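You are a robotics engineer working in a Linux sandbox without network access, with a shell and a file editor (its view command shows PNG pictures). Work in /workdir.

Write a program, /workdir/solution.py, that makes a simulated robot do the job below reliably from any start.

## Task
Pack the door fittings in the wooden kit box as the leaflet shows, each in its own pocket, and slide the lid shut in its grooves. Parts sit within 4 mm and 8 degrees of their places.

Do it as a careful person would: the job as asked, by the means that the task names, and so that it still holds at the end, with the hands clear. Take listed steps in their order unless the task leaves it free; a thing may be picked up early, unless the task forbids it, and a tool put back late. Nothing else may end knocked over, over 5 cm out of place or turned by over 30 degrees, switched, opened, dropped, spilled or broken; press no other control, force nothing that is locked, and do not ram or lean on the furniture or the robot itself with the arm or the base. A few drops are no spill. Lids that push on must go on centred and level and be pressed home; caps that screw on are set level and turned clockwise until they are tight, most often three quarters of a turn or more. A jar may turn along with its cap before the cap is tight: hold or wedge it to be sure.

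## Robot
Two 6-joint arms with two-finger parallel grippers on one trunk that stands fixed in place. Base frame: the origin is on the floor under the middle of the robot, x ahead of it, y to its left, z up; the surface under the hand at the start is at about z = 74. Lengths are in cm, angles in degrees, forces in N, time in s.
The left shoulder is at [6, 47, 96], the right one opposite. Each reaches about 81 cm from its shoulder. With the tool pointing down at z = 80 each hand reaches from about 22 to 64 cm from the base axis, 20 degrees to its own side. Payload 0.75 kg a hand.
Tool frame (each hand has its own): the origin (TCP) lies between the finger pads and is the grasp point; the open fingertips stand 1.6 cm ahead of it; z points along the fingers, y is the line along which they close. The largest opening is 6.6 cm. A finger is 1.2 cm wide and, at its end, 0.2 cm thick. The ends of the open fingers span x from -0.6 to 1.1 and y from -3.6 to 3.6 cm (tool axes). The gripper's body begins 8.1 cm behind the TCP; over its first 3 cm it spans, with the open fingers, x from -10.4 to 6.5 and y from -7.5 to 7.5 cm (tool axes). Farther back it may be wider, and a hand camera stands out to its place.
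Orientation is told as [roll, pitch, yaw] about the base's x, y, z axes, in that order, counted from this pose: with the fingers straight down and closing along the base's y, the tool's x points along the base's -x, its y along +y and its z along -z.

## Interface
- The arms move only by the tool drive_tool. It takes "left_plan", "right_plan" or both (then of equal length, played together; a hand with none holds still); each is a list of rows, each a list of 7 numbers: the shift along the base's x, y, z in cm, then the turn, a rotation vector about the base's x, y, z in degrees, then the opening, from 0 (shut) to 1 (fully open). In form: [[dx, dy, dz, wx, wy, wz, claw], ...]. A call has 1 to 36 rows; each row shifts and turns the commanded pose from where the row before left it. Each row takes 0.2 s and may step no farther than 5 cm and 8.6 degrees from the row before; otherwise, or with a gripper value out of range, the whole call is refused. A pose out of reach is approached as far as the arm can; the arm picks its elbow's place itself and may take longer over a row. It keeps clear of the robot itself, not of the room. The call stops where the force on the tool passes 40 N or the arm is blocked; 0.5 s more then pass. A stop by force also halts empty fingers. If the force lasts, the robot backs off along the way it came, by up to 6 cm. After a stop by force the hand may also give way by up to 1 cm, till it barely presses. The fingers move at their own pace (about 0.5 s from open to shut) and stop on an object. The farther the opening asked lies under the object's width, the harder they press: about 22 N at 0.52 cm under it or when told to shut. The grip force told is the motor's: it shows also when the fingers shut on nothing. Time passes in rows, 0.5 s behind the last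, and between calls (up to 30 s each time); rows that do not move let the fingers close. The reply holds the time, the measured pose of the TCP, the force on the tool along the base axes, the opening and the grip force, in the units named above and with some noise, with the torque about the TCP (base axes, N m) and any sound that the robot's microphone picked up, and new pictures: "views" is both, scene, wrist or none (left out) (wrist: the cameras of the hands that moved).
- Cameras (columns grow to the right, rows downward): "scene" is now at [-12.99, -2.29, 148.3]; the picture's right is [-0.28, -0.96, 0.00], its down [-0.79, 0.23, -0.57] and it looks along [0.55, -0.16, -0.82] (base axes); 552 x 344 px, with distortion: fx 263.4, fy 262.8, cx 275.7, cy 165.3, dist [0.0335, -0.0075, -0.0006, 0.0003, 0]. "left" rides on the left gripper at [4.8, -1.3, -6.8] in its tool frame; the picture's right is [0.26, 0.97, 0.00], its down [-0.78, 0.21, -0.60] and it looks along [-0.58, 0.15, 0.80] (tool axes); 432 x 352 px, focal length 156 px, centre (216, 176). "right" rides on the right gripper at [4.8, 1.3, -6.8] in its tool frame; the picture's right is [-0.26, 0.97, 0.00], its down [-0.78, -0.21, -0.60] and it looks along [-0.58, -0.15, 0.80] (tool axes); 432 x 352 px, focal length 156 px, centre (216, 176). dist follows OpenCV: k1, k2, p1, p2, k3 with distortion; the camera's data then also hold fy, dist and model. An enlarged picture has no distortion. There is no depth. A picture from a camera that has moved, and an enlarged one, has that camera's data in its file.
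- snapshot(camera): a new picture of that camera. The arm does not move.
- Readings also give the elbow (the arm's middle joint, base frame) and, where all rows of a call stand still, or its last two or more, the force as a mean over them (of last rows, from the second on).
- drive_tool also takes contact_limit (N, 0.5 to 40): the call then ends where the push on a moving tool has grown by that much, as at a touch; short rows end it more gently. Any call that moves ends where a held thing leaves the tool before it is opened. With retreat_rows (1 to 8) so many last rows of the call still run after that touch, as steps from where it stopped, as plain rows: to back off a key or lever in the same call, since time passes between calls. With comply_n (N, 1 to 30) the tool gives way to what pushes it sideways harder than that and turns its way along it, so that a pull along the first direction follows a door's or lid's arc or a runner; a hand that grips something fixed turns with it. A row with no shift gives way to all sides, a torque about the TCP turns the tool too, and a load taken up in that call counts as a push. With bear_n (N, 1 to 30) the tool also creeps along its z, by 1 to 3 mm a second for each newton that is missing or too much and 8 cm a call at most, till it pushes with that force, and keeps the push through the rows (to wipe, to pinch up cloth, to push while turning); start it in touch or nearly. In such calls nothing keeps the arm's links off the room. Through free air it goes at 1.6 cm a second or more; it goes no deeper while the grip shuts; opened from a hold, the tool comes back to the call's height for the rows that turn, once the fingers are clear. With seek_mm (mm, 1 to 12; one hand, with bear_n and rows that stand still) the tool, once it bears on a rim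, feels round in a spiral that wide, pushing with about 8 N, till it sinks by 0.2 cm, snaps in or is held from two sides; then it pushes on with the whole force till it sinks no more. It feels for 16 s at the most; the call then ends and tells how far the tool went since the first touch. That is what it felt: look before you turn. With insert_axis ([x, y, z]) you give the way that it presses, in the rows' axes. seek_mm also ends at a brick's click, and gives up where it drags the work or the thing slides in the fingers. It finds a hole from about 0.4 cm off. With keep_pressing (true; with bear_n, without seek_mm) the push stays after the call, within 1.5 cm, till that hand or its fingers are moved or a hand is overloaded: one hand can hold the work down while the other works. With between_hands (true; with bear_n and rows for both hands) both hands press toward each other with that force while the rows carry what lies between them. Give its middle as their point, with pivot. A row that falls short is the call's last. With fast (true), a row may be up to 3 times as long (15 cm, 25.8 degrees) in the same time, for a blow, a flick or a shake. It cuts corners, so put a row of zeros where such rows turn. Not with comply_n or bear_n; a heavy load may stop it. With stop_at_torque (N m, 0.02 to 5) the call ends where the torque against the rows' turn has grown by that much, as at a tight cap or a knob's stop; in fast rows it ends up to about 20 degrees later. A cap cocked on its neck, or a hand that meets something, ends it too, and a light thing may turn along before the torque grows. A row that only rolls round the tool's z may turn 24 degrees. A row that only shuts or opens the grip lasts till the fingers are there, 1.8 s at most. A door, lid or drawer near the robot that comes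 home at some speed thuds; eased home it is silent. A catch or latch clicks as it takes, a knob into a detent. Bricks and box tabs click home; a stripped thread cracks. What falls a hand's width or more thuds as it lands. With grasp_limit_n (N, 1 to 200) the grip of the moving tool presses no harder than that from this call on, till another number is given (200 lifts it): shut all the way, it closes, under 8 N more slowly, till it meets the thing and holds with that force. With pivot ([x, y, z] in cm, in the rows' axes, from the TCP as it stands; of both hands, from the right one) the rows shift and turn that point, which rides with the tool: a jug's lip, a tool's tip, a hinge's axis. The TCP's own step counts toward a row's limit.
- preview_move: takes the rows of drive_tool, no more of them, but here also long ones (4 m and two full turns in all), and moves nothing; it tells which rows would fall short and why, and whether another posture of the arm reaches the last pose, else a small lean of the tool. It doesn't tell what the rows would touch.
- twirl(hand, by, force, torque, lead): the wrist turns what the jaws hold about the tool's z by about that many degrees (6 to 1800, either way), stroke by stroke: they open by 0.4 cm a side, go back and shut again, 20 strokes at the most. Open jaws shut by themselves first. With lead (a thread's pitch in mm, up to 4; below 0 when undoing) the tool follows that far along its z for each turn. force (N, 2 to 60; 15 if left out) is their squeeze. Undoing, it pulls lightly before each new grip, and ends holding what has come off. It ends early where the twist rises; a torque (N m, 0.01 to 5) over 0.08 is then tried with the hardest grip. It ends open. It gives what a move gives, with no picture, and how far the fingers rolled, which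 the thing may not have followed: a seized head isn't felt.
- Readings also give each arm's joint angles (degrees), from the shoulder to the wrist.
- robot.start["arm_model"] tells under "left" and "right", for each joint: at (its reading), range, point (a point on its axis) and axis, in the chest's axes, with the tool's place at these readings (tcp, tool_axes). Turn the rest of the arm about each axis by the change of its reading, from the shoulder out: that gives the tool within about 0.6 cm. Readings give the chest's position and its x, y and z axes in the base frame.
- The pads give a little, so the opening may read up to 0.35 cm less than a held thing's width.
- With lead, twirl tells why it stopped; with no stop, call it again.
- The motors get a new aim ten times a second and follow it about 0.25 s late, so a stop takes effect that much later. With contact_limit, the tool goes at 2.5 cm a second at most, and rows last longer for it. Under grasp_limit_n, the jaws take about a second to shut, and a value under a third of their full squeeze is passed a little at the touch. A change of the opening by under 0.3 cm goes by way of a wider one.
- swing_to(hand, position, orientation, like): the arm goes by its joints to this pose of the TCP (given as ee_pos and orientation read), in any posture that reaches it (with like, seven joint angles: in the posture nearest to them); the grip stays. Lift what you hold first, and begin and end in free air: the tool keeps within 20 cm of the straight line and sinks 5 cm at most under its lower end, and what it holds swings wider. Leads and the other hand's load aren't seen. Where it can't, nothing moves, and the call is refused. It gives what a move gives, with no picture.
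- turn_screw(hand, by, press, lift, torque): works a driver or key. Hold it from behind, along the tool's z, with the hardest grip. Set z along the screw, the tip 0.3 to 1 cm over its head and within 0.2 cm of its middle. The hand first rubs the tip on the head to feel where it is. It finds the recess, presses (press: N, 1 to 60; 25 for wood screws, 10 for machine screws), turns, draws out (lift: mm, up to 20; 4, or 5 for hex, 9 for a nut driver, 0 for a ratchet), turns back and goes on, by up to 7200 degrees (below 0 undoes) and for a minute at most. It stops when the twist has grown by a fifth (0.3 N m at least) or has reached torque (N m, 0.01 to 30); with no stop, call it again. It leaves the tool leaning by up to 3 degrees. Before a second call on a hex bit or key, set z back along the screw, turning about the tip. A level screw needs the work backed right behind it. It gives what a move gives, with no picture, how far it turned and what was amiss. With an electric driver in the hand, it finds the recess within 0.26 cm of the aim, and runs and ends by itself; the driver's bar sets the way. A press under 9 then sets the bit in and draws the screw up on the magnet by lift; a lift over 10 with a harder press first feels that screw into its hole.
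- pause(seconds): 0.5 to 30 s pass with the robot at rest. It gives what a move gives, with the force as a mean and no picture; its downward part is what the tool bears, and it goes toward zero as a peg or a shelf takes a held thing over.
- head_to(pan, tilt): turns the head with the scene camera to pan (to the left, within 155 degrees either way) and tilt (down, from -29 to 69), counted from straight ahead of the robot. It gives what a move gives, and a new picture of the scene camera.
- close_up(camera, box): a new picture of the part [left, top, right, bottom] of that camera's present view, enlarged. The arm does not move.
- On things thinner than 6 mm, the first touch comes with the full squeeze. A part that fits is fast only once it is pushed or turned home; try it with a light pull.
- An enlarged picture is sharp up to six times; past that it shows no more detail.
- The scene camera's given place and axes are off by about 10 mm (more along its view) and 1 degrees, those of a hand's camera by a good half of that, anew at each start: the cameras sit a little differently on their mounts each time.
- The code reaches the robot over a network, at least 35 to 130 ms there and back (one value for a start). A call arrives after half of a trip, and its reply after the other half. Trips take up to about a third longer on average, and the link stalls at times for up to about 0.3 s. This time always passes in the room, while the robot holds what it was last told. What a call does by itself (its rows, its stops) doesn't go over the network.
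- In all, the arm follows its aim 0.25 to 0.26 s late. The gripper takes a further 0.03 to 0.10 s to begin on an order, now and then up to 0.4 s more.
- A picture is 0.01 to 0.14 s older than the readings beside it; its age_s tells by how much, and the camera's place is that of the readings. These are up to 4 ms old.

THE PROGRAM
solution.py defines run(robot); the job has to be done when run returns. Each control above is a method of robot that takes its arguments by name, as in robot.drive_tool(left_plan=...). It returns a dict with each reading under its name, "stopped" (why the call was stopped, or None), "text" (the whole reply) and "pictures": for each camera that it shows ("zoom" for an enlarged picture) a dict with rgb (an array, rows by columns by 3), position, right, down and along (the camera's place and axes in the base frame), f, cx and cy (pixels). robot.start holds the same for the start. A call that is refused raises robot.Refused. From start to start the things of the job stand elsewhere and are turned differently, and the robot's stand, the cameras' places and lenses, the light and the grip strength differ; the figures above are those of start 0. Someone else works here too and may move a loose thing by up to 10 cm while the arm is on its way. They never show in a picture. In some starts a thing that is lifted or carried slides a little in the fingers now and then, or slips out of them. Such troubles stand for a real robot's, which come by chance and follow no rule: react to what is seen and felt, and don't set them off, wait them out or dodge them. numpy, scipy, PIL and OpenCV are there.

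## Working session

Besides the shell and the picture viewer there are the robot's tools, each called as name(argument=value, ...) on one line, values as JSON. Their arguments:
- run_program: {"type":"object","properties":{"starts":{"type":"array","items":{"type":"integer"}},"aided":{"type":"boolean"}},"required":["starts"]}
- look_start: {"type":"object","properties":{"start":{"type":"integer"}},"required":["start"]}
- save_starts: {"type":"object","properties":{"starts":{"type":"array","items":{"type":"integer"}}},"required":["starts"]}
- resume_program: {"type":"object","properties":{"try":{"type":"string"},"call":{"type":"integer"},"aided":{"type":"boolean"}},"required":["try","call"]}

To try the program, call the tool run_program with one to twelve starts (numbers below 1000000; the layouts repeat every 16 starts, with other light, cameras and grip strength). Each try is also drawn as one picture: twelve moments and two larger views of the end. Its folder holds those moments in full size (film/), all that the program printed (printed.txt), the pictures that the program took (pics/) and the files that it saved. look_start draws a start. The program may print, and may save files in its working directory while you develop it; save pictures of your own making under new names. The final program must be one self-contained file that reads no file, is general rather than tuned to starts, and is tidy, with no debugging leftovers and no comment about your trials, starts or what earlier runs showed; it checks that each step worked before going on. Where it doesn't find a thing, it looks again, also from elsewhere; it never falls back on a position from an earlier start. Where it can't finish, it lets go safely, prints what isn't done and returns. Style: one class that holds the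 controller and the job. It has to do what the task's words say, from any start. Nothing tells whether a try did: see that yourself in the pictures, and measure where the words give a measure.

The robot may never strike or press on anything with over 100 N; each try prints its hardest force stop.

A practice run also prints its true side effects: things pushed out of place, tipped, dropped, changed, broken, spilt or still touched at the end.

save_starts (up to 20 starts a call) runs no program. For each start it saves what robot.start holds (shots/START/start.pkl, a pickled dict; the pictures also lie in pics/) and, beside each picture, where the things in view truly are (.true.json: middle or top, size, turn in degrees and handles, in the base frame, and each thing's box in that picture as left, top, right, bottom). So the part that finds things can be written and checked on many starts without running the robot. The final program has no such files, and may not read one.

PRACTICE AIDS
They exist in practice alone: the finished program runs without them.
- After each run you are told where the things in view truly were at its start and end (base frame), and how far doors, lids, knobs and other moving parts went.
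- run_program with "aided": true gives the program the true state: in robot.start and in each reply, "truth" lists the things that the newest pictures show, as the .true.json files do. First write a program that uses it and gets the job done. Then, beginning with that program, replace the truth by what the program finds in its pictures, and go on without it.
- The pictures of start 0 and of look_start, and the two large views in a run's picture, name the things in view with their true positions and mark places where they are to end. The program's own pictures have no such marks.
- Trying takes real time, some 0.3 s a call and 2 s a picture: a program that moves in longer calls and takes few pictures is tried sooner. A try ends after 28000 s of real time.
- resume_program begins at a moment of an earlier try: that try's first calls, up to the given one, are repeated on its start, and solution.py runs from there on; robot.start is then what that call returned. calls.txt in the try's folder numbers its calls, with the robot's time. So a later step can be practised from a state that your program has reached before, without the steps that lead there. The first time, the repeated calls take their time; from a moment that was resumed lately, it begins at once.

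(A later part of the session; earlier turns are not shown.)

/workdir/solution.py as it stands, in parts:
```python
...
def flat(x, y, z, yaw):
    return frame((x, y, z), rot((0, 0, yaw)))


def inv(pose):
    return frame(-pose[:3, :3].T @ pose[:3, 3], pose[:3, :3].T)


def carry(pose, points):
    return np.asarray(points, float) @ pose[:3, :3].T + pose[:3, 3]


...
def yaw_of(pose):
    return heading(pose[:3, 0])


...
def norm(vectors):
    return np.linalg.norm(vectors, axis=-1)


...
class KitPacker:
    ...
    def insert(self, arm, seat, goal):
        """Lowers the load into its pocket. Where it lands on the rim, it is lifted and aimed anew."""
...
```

View /tmp/p0.png

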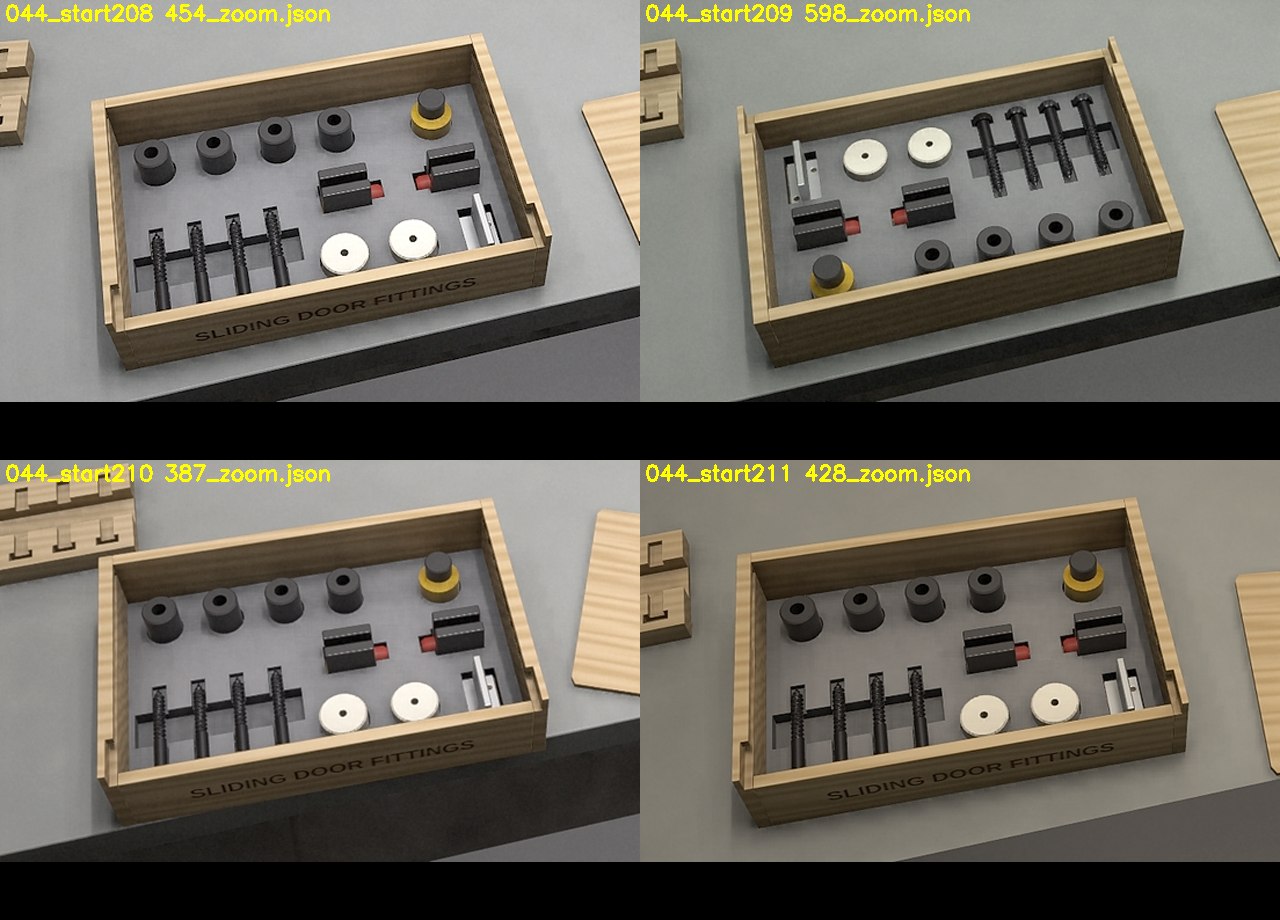

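View /tmp/p1.png

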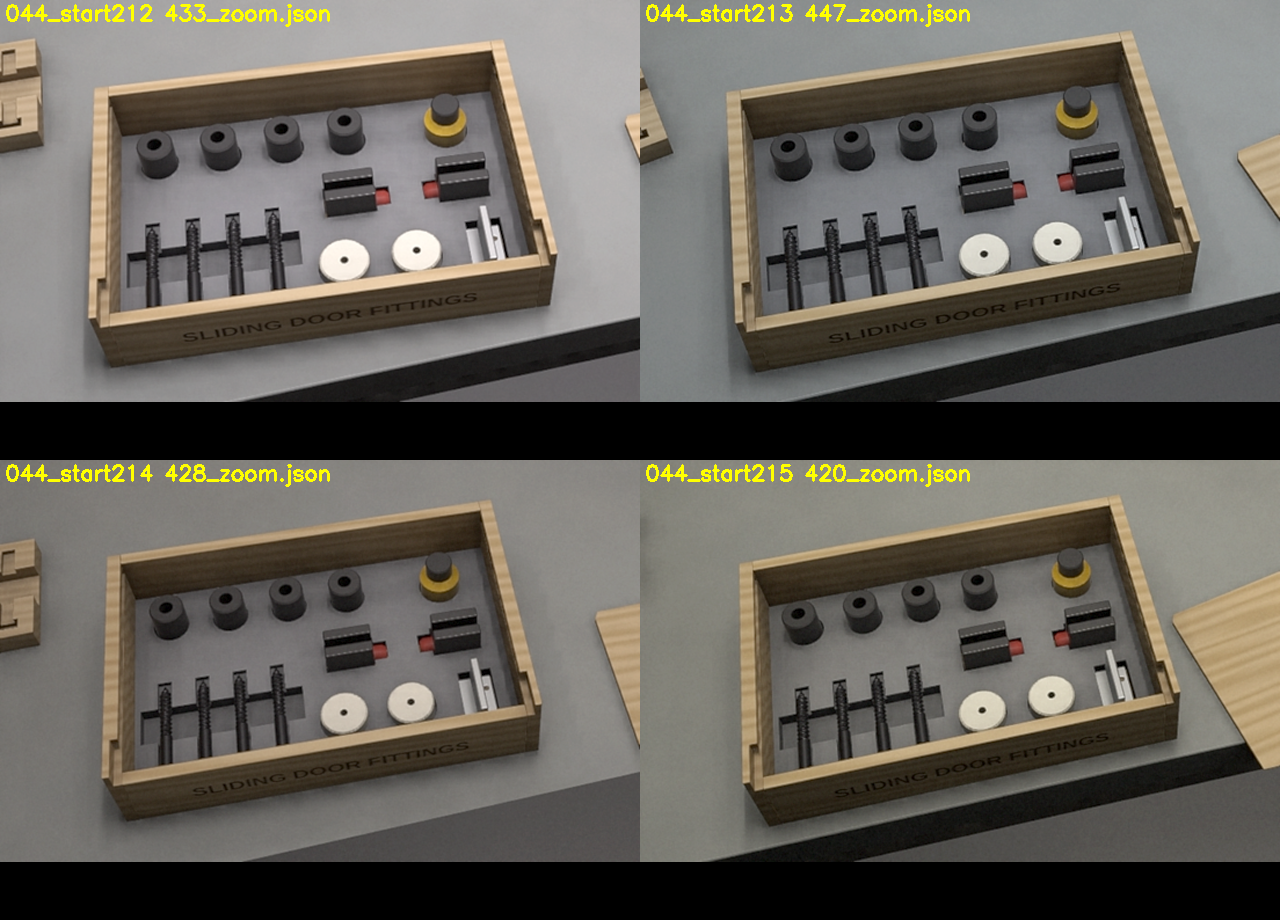

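```bash
cd /workdir && ls runs/044_start209/pics | head -8; ls runs/044_start209/pics | grep -c true; ls runs/044_start209/film; head -c 1500 runs/044_start209/calls.txt; echo; grep -n "SEATS\|SCREW_SPOTS\|RACK_SPOTS" src/c_things.py; sed -n '/^SEATS/,/^$/p' src/c_things.py; cat src/h_control.py
```

```text
000_left.json
000_left.png
000_right.json
000_right.png
000_scene.json
000_scene.png
004_scene.json
004_scene.png
0
00_0s.png
01_69s.png
02_105s.png
03_188s.png
04_257s.png
05_326s.png
06_462s.png
07_581s.png
08_778s.png
09_1068s.png
10_1187s.png
11_1314s.png
1 3.8 s drive_tool
2 10.0 s drive_tool
3 11.2 s head_to
4 11.4 s close_up
5 11.8 s close_up
6 12.2 s close_up
7 12.5 s close_up
8 40.6 s drive_tool
9 44.1 s drive_tool
10 48.8 s drive_tool
11 53.0 s drive_tool
12 60.9 s drive_tool
13 65.6 s drive_tool
14 69.1 s drive_tool
15 70.2 s close_up
16 75.5 s drive_tool
17 83.3 s drive_tool
18 84.5 s drive_tool
19 88.0 s drive_tool
20 92.5 s drive_tool
21 96.8 s drive_tool
22 104.9 s drive_tool
23 109.8 s drive_tool
24 113.4 s drive_tool
25 114.5 s close_up
26 123.1 s drive_tool
27 124.5 s drive_tool
28 125.4 s close_up
29 126.2 s close_up
30 127.7 s head_to
31 127.8 s close_up
32 128.3 s close_up
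33 128.7 s close_up
34 129.0 s close_up
35 165.4 s drive_tool
36 165.6 s close_up
37 169.1 s drive_tool
38 170.1 s drive_tool
39 173.3 s drive_tool
40 173.4 s close_up
41 176.3 s drive_tool
42 177.5 s drive_tool
43 178.5 s drive_tool
44 180.1 s drive_tool
45 187.8 s drive_tool
46 191.1 s drive_tool
47 192.1 s drive_tool
48 196.9 s drive_tool
49 199.5 s drive_tool
50 200.6 s drive_tool
51 202.4 s drive_tool
52 207.0 s drive_tool
53 210.7 s drive_tool
54 211.7 s drive_tool
55 216.6 s drive_tool
56 217.6 s drive_tool
57 219.0 s drive_tool
58 220.4 s drive_tool
59 228.2 s drive_tool
60 229.3 s head_to
61 229.5 s close_up
62 229.8 s close_up
63 230.1 s close_up
64 230.3 s close_up
65 244.2 s drive_tool
66 244.7 s close_up
67 248.4 s drive_tool
68 249.4 s drive_tool
69 254.4 s drive_tool
70 254.5 s close_up
71 257.1 s drive_tool
72 258.3 s drive_t
7:SCREW_SPOTS = [-11.8 + 2.8 * i for i in range(4)]
8:RACK_SPOTS = [-5.14 + 3.43 * i for i in range(4)]
22:    for x in SCREW_SPOTS:
45:        ribs = np.r_[-7.3, np.add.outer(RACK_SPOTS, (-half, half)).ravel(), 7.3].reshape(-1, 2)
209:SEATS = ([(SCREW, flat(x, -3.64, 2.0, 0)) for x in SCREW_SPOTS]
SEATS = ([(SCREW, flat(x, -3.64, 2.0, 0)) for x in SCREW_SPOTS]
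         + [(GUIDE, flat(11.3, -5.2, 2.35, 0))] + [(DISC, flat(x, y, 2.13, 0)) for x, y in DISC_SPOTS]
         + [(STOP, flat(2.7, 0.2, 2.45, 0)), (STOP, flat(9.9, 0.2, 2.45, 180))]
         + [(WAX, flat(10.0, 5.3, 2.95, 0))] + [(SPACER, flat(x, y, 2.55, 0)) for x, y in SPACER_SPOTS])
LARGE, SMALL = (LID, BOX, RACK), (WAX, DISC, STOP, SPACER, SCREW, GUIDE)



# ---------------------------------------------------------------- the controller and the job

class Trouble(Exception):
    """A step did not go as it should."""


def eased(length, pace):
    """The parts of a way that are done after each row, with a gentle start and a gentler end."""
    done = [0.0]
    while done[-1] < length:
        done.append(done[-1] + min(pace, 0.4 * pace + done[-1], 0.55 * (length - done[-1]) + 0.06 * pace))
    return np.minimum(np.array(done[1:] or [1.0]) / max(length, 1e-9), 1.0)


class KitPacker:
    """Drives the robot through the job."""
    MOST_MISHAPS = 40

    def __init__(self, robot):
        self.robot = robot
        self.left, self.right = self.arms = [Arm(side, robot.start) for side in ('left', 'right')]
        self.panorama = self.whole = self.table = self.picture = self.stand = self.stuck = None
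        self.clutter = Chart((0, 0), (1, 1), 1, TABLE_Z)
        self.things, self.missed, self.refuted, self.shunned, self.mishaps = [], [], [], [], []
        self.scene_error, self.border, self.upset = np.eye(4), -np.inf, False
        self.setbacks = (Trouble, robot.Refused, ValueError, IndexError, cv2.error)

    def only(self, kind):
        for thing in self.things:
            if thing.kind is kind:
                return thing
        raise Trouble(f'the {kind.name} is not to be seen')

    def other(self, arm):
        return self.right if arm is self.left else self.left

    @property
    def box(self):
        return self.only(BOX)

    @property
    def lid(self):
        return self.only(LID)

    # ------------------------------------------------------------ moving

    def send(self, arm, aims, look=False, **options):
        """Leads the arm's aim through rows of joints. Returns the robot's last reply."""
        rows, poses = [], arm.forward(np.vstack([arm.aim, aims]))
        for here, there in zip(poses, poses[1:]):
            step = gap(there, here)
            parts = int(max(norm(step[:3]) / 4.95, norm(step[3:]) / 8.5)) + 1
            rows += [[*map(float, step / parts), arm.claw]] * parts
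        arm.aim = aims[-1]
        for first in range(0, len(rows), 36):
            views = 'wrist' if look and first + 36 >= len(rows) else 'none'
            reply = self.robot.drive_tool(**{arm.side + '_plan': rows[first:first + 36]}, views=views, **options)
            for each in self.arms:
                each.read(reply)
            if reply['stopped']:
                arm.aim = arm.joints + arm.sag(arm.joints)
                break
        self.picture = reply['pictures'].get(arm.side)
        return reply

    def follow(self, arm, path, free=True, opening=None, **options):
        """Takes the true joints along a path, leading each by its friction.

        Unless the way is free, something may hold the tool back. The jaws go to a new opening first.
        """
        left_at, ways, aims = arm.joints, np.zeros(6), []
        if opening is not None and abs(opening - 6.6 * arm.claw) > 0.05:
            arm.claw, aims = min(opening / 6.6, 1.0), [arm.aim] * 3
        for joints in path - arm.offsets:
            moving = np.abs(joints - left_at) > STILL
            ways = np.where(moving, np.sign(joints - left_at), ways)
            left_at = np.where(moving, joints, left_at)
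            aims.append(joints + arm.sag(joints) + ways * arm.play(joints))
        start = arm.joints
        stopped = self.send(arm, np.array(aims), **options)['stopped']
        if stopped:
            raise Trouble(stopped)
        if free:
            arm.reckon_aim(np.where(np.abs(arm.joints - start) > STILL, ways, 0))

    def shove(self, arm, shift):
        """Carries a move a little further. No joint is led anew, so that none turns back."""
        stopped = self.send(arm, arm.inverse(shifted(arm.forward(arm.aim), shift)[None]))['stopped']
        if stopped:
            raise Trouble(stopped)

    def line(self, arm, goal, pace=3.0, start=None):
        """True joints along the straight way of the tool to a pose."""
        start = arm.pose if start is None else start
        step = gap(goal, start)
        parts = eased(max(norm(step[:3]), 0.56 * norm(step[3:])), pace)
        return arm.inverse(np.array([arm.drawn_in(nudged(start, part * step)) for part in parts]))

    def arc(self, arm, goal, start):
        """True joints along the way on which they all turn evenly and the tool does not dip."""
        ends = arm.inverse(np.array([start, goal]))
        sketch = arm.forward(ends[0] + np.outer(np.linspace(0, 1, 13), ends[1] - ends[0]))
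        steps = np.array([gap(b, a) for a, b in zip(sketch, sketch[1:])])
        parts = eased(12 * max(norm(steps[:, :3]).max(), 0.56 * norm(steps[:, 3:]).max()), 4.3)
        poses = arm.forward(ends[0] + np.outer(parts, ends[1] - ends[0]))
        poses[:, 2, 3] = start[2, 3] + parts * (goal[2, 3] - start[2, 3])
        return arm.inverse(np.array([arm.drawn_in(self.aloft(arm, pose)) for pose in poses]))

    def aloft(self, arm, pose):
        """A tool pose raised till the hand and its load clear all that stands on the table."""
        tops = [thing.corners[:, 2].max() for thing in self.things if thing.kind is LID and thing is not arm.load]
        height = max(tops + [TABLE_Z + BOX_TOP]) + (1.6 if arm.load is None or arm.load.kind.small else 3.6)
        return shifted(pose, UP * max(height - arm.skin(pose)[:, 2].min(), 0))

    def swing(self, arm, goal, start):
        """True joints along an arc, for which the arm draws in as far as it must to pass the leaflets."""
        tall = self.clutter.with_values(grown(self.clutter.values > TABLE_Z + 20, 2 / self.clutter.cell))
        start, goal = arm.drawn_in(start), arm.drawn_in(goal)
        for stretch in np.arange(1, 0.6, -0.04):
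            first, last = arm.drawn_in(start, stretch), arm.drawn_in(goal, stretch)
            path = self.arc(arm, last, first)
            if not any(tall.at(arm.skin(pose)).any() for pose in arm.forward(path)):
                break
        before, after = ([self.line(arm, b, start=a)] * int(norm(gap(b, a)) > 0.01)
                         for a, b in ((start, first), (last, goal)))
        return np.vstack(before + [path] + after)

    def travel(self, arm, goal, **options):
        """Takes the tool up, over and down to a pose."""
        start, over = self.aloft(arm, arm.pose), self.aloft(arm, goal)
        legs = [self.line(arm, start)] if start[2, 3] > arm.pose[2, 3] + 0.3 else []
        legs.append(self.swing(arm, over, start))
        if over[2, 3] > goal[2, 3] + 0.01:
            legs.append(self.line(arm, goal, start=over))
        self.follow(arm, np.vstack(legs), **options)

    def settle(self, arm, goal, within):
        """Corrects small misses of a pose, till they are within those given for the tool's axes or it is held up."""
        above = np.inf
        for attempt in range(3):
            miss = gap(goal, arm.pose)
            if (np.abs(miss[:3] @ goal[:3, :3]) < within).all() or attempt == 0 and miss[2] < -0.8:
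                return
            if 0.1 < 0.7 * above < -miss[2] or (miss[2] < 0 and arm.force[2] > 13):
                return
            above = -miss[2] if miss[2] < -0.1 else np.inf
            self.follow(arm, self.line(arm, goal, 1.5))

    def set_opening(self, arm, opening):
        """Moves the jaws while the arm pushes in no direction."""
        arm.claw = float(np.clip(opening / 6.6, 0, 1))
        return self.send(arm, np.array([arm.joints + arm.sag(arm.joints)] * 2))

    def park(self, arm):
        """Takes a hand out of the way, and out of the scene camera's view of the table."""
        place = (20, 48, 106) if arm is self.left else (-4, -86, 103)
        if norm(arm.pose[:3, 3] - place) > 4:
            self.travel(arm, frame(place, tool_axes(heading(place - arm.shoulder))))

    # ------------------------------------------------------------ looking

    def look(self, arm):
        """The hand camera's view, from the picture that came with the last move or from a new one."""
        if self.picture is None:
            self.send(arm, np.array([arm.aim]), look=True)
        picture, self.picture = self.picture, None
        return View(picture, arm.camera)

    def look_closer(self, arm, wide, point, zoom):
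        """An enlarged picture around a point of a wide view."""
        half = wide.size / (2 * zoom)
        middle = np.clip(wide.project(point), half, wide.size - half)
        box = [int(round(edge)) for edge in np.r_[middle - half, middle + half]]
        return View(self.robot.close_up(camera=arm.side, box=box)['pictures']['zoom'], wide.pose)

    def backdrop(self, arm, thing, correction=np.eye(4)):
        """The shapes and poses of all that may hide a thing from a hand camera, or stand behind it."""
        scene = [(other.kind.shape, correction @ other.pose) for other in self.things
                 if other is not thing and other is not arm.load and norm(other.place - thing.place) < 26]
        if arm.load not in (None, thing):
            scene.append((arm.load.kind.shape, arm.pose @ arm.held))
        return scene + [(fingers_shape(arm.opening), arm.pose)]
```

View /workdir/runs/044_start209/film.png

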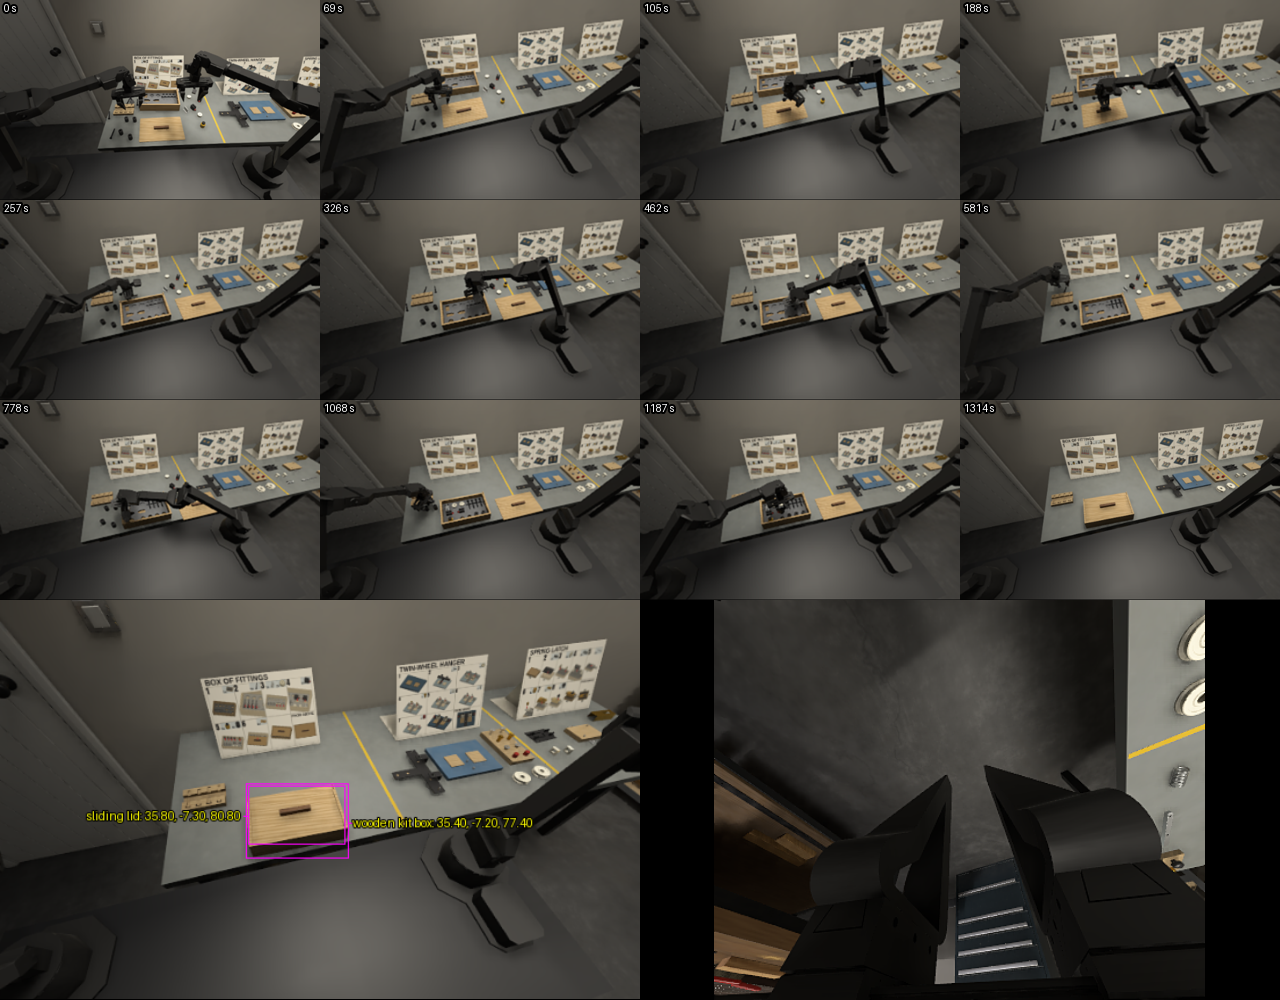

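```bash
cd /workdir && cat > /tmp/ends.txt <<'E'
200 box 47.9 -8.5 77.4 -89;lid 47.5 -8.4 80.8 -89;sp 53.4 -6.3 76.5 0;sp 53.4 -11.0 76.5 0;sp 53.2 2.9 76.5 0;sp 53.3 -1.8 76.5 0;st 48.1 -11.2 76.4 -89;wx 53.3 -18.4 76.9 0
201 box 47.9 -2.4 77.4 -87;lid 47.5 -2.4 80.8 -87;sp 52.9 9.0 76.5 0;sp 53.2 -0.2 76.5 0;sp 53.5 -4.9 76.5 0;sp 53.1 4.4 76.5 0;sc 43.6 9.1 76.0 -87;sc 44.1 0.7 76.0 -87;st 48.5 -12.3 76.4 93;st 48.2 -5.2 76.4 -87;di 42.9 -8.9 76.1 0;di 42.6 -3.8 76.1 0;gu 43.2 -14.0 76.3 -87;wx 53.6 -12.2 76.9 0
202 box 49.0 -4.6 77.4 -87;lid 48.6 -4.6 80.8 -87;sp 54.6 -6.9 76.5 0;sp 54.3 -2.3 76.5 0;sp 54.1 2.3 76.5 0;sp 53.8 6.9 76.5 0;sc 45.1 -1.5 76.0 -87;sc 44.6 6.9 76.0 -87;st 49.3 -7.4 76.4 -87;st 49.7 -14.5 76.4 93;di 44.0 -11.2 76.1 0;di 43.8 -6.2 76.1 0;gu 44.4 -16.2 76.3 93;wx 54.8 -14.4 76.9 0
203 box 48.4 -1.9 77.4 -88;lid 48.0 -1.8 80.8 -88;sp 53.9 -4.4 76.5 0;sp 53.4 9.5 76.5 0;sp 53.8 0.4 76.5 0;sp 53.5 4.9 76.5 0;sc 44.5 1.4 76.0 -88;st 48.9 -11.8 76.4 92;st 48.6 -4.7 76.4 -88;di 43.2 -8.5 76.1 0;di 43.1 -3.4 76.1 0;gu 43.5 -13.3 76.3 -88;wx 54.0 -11.7 76.9 0
204 box 48.2 -8.0 77.4 -89;lid 47.7 -8.0 80.8 -89;sp 53.6 -5.9 76.5 0;sp 53.5 -1.4 76.5 0;sp 53.6 -10.6 76.5 0;st 48.3 -10.8 76.4 -89;st 48.5 -17.9 76.4 91;gu 43.1 -19.3 76.3 91;wx 53.5 -18.0 76.9 0
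205 box 48.7 -0.8 77.4 -89;lid 48.3 -0.8 80.8 -89;sp 54.2 1.2 76.5 0;sp 54.2 -3.3 76.5 0;sc 44.9 5.4 76.0 -88;sc 45.1 2.6 76.0 -89;st 49.0 -3.5 76.4 -89;st 49.1 -10.7 76.4 91;di 43.4 -2.1 76.1 0;di 43.5 -7.2 76.1 0;gu 43.7 -12.2 76.3 91;wx 54.2 -10.6 76.9 0
206 box 49.2 -8.4 77.4 -88;lid 48.8 -8.4 80.8 -88;sp 54.6 -6.2 76.5 0;sp 54.4 -1.6 76.5 0;sc 45.2 -2.3 76.0 -88;sc 45.3 -5.1 76.0 -88;sc 45.0 3.3 76.0 -88;sc 45.1 0.5 76.0 -88;st 49.7 -18.3 76.4 92;st 49.4 -11.2 76.4 -88;di 43.9 -9.8 76.1 0;di 44.1 -14.9 76.1 0;gu 44.3 -19.8 76.3 92;wx 54.8 -18.2 76.9 0
207 box 48.8 -8.4 77.4 -88;lid 48.4 -8.4 80.8 -88;sp 54.3 -10.8 76.5 0;sp 54.2 -6.3 76.5 0;sp 54.0 2.9 76.5 0;sc 44.8 0.5 76.0 -88;sc 45.0 -5.1 76.0 -88;sc 44.9 -2.3 76.0 -89;sc 44.8 3.2 76.0 -88;st 49.3 -18.2 76.4 91;st 49.1 -11.2 76.4 -89;di 43.6 -14.9 76.1 0;di 43.5 -9.9 76.1 0;gu 43.9 -19.8 76.3 -88;wx 54.3 -18.3 76.9 0
208 box 48.7 -8.2 77.4 -90;lid 48.3 -8.1 80.8 -90;sp 54.3 -6.2 76.5 0;sp 54.2 -10.8 76.5 0;sp 54.2 -1.6 76.5 0;sc 45.0 -2.1 76.0 -90;sc 45.1 0.8 76.0 -90;sc 45.0 3.6 76.0 -90;sc 45.1 -4.8 76.0 -90;st 48.8 -18.2 76.4 90;st 48.8 -11.0 76.4 -90;di 43.4 -9.4 76.1 0;gu 43.4 -19.5 76.3 -90;wx 53.9 -18.2 76.9 0
209 box 35.4 -7.2 77.4 88;lid 35.8 -7.3 80.8 -92;sp 29.6 -13.6 76.5 0;sp 29.8 -9.0 76.5 0;sp 29.5 -18.2 76.5 0;sp 29.9 -4.4 76.5 0;sc 38.9 -10.8 76.0 88;sc 38.8 -13.6 76.0 88;st 35.4 2.6 76.4 -92;st 35.2 -4.6 76.4 88;di 40.6 -6.2 76.1 0;di 40.8 -1.2 76.1 0;gu 40.9 3.8 76.3 -92;wx 30.4 2.9 76.9 0
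210 box 48.1 -4.8 77.4 -87;lid 47.7 -4.8 80.8 93;sp 53.6 -7.2 76.5 0;sp 53.4 -2.5 76.5 0;sc 44.2 -1.7 76.0 -87;sc 43.9 4.0 76.0 -87;sc 43.8 6.9 76.0 -87;sc 44.1 1.2 76.0 -87;st 48.3 -7.6 76.4 -87;st 48.7 -14.8 76.4 93;di 42.8 -6.2 76.1 0;di 43.0 -11.3 76.1 0;gu 43.4 -16.3 76.3 -88;wx 53.7 -14.6 76.9 0
211 box 48.7 -4.4 77.4 -89;lid 48.2 -4.3 80.8 91;sp 54.1 2.4 76.5 0;sp 54.2 -6.9 76.5 0;sp 54.0 6.9 76.5 0;sp 54.2 -2.2 76.5 0;sc 44.9 -1.0 76.0 -89;sc 44.9 7.5 76.0 -90;st 48.9 -7.1 76.4 -90;st 48.9 -14.3 76.4 91;di 43.3 -5.6 76.1 0;di 43.4 -10.6 76.1 0;gu 43.5 -15.8 76.3 -90;wx 54.1 -14.4 76.9 0
212 box 49.0 -8.3 77.4 -89;lid 48.6 -8.4 80.8 -89;sp 54.2 3.0 76.5 0;sp 54.4 -6.1 76.5 0;sp 54.6 -10.7 76.5 0;sc 45.1 0.6 76.0 -89;sc 45.0 3.4 76.0 -89;sc 45.1 -2.3 76.0 -89;sc 45.2 -5.1 76.0 -89;st 49.2 -11.1 76.4 -89;st 49.4 -18.2 76.4 91;di 43.7 -9.7 76.1 0;di 43.8 -14.7 76.1 0;gu 44.0 -19.7 76.3 91;wx 54.5 -18.2 76.9 0
213 box 48.7 -8.8 77.4 -91;lid 48.3 -8.8 80.8 -91;sp 54.3 -6.9 76.5 0;sp 54.2 -2.2 76.5 0;sc 45.1 3.1 76.0 -91;sc 45.0 -2.5 76.0 -91;sc 45.0 -5.3 76.0 -91;sc 45.0 0.3 76.0 -91;st 48.8 -11.5 76.4 -91;st 48.8 -18.6 76.4 89;di 43.4 -9.9 76.1 0;di 43.3 -15.0 76.1 0;gu 43.3 -20.0 76.3 -91;wx 53.9 -18.8 76.9 0
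214 box 47.9 -6.8 77.4 -88;lid 47.5 -6.7 80.8 -88;sp 53.1 4.6 76.5 0;sp 53.4 -9.2 76.5 0;sp 53.4 -4.6 76.5 0;sc 43.9 2.1 76.0 -88;sc 44.0 -0.6 76.0 -88;sc 44.2 -3.4 76.0 -88;st 48.4 -16.7 76.4 92;st 48.2 -9.5 76.4 -88;di 42.8 -13.1 76.1 0;di 42.7 -8.2 76.1 0;gu 43.1 -18.2 76.3 92;wx 53.5 -16.6 76.9 0
215 box 48.8 -2.1 77.4 -88;lid 48.4 -2.1 80.8 -88;sp 54.3 -4.5 76.5 0;sp 54.0 4.7 76.5 0;sp 54.2 0.1 76.5 0;sp 53.9 9.3 76.5 0;sc 44.9 4.0 76.0 -88;sc 45.1 1.2 76.0 -88;sc 44.8 6.7 76.0 -88;st 49.0 -4.9 76.4 -88;st 49.3 -12.1 76.4 92;wx 54.3 -12.0 76.9 0
E
cat > /tmp/meas.py <<'E'
import sys; sys.path.insert(0,'/workdir')
import numpy as np, solution as S
K=dict(sp=S.SPACER,sc=S.SCREW,st=S.STOP,di=S.DISC,gu=S.GUIDE,wx=S.WAX)
tot=0
for line in open('/tmp/ends.txt'):
    n,rest=line.split(' ',1); it=[x.split() for x in rest.strip().split(';')]
    b=list(map(float,it[0][1:])); B=S.flat(b[0],b[1],74,b[3]); wd=wa=wz=0
    for k,*v in it[2:]:
        v=list(map(float,v)); p=S.carry(S.inv(B),np.array(v[:3]))
        seat=min((s for kk,s in S.SEATS if kk is K[k]),key=lambda s:np.linalg.norm(s[:2,3]-p[:2]))
        wd=max(wd,np.linalg.norm(seat[:2,3]-p[:2])); wz=max(wz,abs(seat[2,3]-p[2])); tot+=1
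        if k in('sc','st','gu'):
            m=180 if k=='gu' else 360
            wa=max(wa,abs((v[3]-b[3]-S.yaw_of(seat)+m/2)%m-m/2))
    l=list(map(float,it[1][1:])); print(n,len(it)-2,'parts; worst xy %.1f mm z %.1f mm turn %.0f'%(10*wd,10*wz,wa),'lid',np.round(S.carry(S.inv(B),np.array(l[:3])),2),(l[3]-b[3]+90)%180-90)
print(tot,'of',16*14)
E
python3 /tmp/meas.py; cmp solution.py exp/final_v3.py && cmp solution.py runs/044_start209/solution.py && echo same
```

```text
200 6 parts; worst xy 1.1 mm z 0.5 mm turn 0 lid [-0.11 -0.4   6.8 ] 0.0
201 12 parts; worst xy 1.9 mm z 0.5 mm turn 0 lid [-0.02 -0.4   6.8 ] 0.0
202 12 parts; worst xy 1.7 mm z 0.5 mm turn 0 lid [-0.02 -0.4   6.8 ] 0.0
203 11 parts; worst xy 1.7 mm z 0.5 mm turn 0 lid [-0.11 -0.4   6.8 ] 0.0
204 7 parts; worst xy 2.0 mm z 0.5 mm turn 0 lid [-0.01 -0.5   6.8 ] 0.0
205 10 parts; worst xy 1.2 mm z 0.5 mm turn 1 lid [-0.01 -0.4   6.8 ] 0.0
206 12 parts; worst xy 1.5 mm z 0.5 mm turn 0 lid [-0.01 -0.4   6.8 ] 0.0
207 13 parts; worst xy 1.7 mm z 0.5 mm turn 1 lid [-0.01 -0.4   6.8 ] 0.0
208 12 parts; worst xy 1.4 mm z 0.5 mm turn 0 lid [-0.1 -0.4  6.8] 0.0
209 12 parts; worst xy 1.8 mm z 0.5 mm turn 0 lid [-0.09 -0.4   6.8 ] 0.0
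210 12 parts; worst xy 2.3 mm z 0.5 mm turn 1 lid [-0.02 -0.4   6.8 ] 0.0
211 12 parts; worst xy 2.2 mm z 0.5 mm turn 1 lid [-0.11 -0.5   6.8 ] 0.0
212 13 parts; worst xy 2.0 mm z 0.5 mm turn 0 lid [ 0.09 -0.4   6.8 ] 0.0
213 12 parts; worst xy 2.2 mm z 0.5 mm turn 0 lid [ 0.01 -0.4   6.8 ] 0.0
214 12 parts; worst xy 1.8 mm z 0.5 mm turn 0 lid [-0.11 -0.4   6.8 ] 0.0
215 10 parts; worst xy 1.7 mm z 0.5 mm turn 0 lid [-0.01 -0.4   6.8 ] 0.0
178 of 224
same
```

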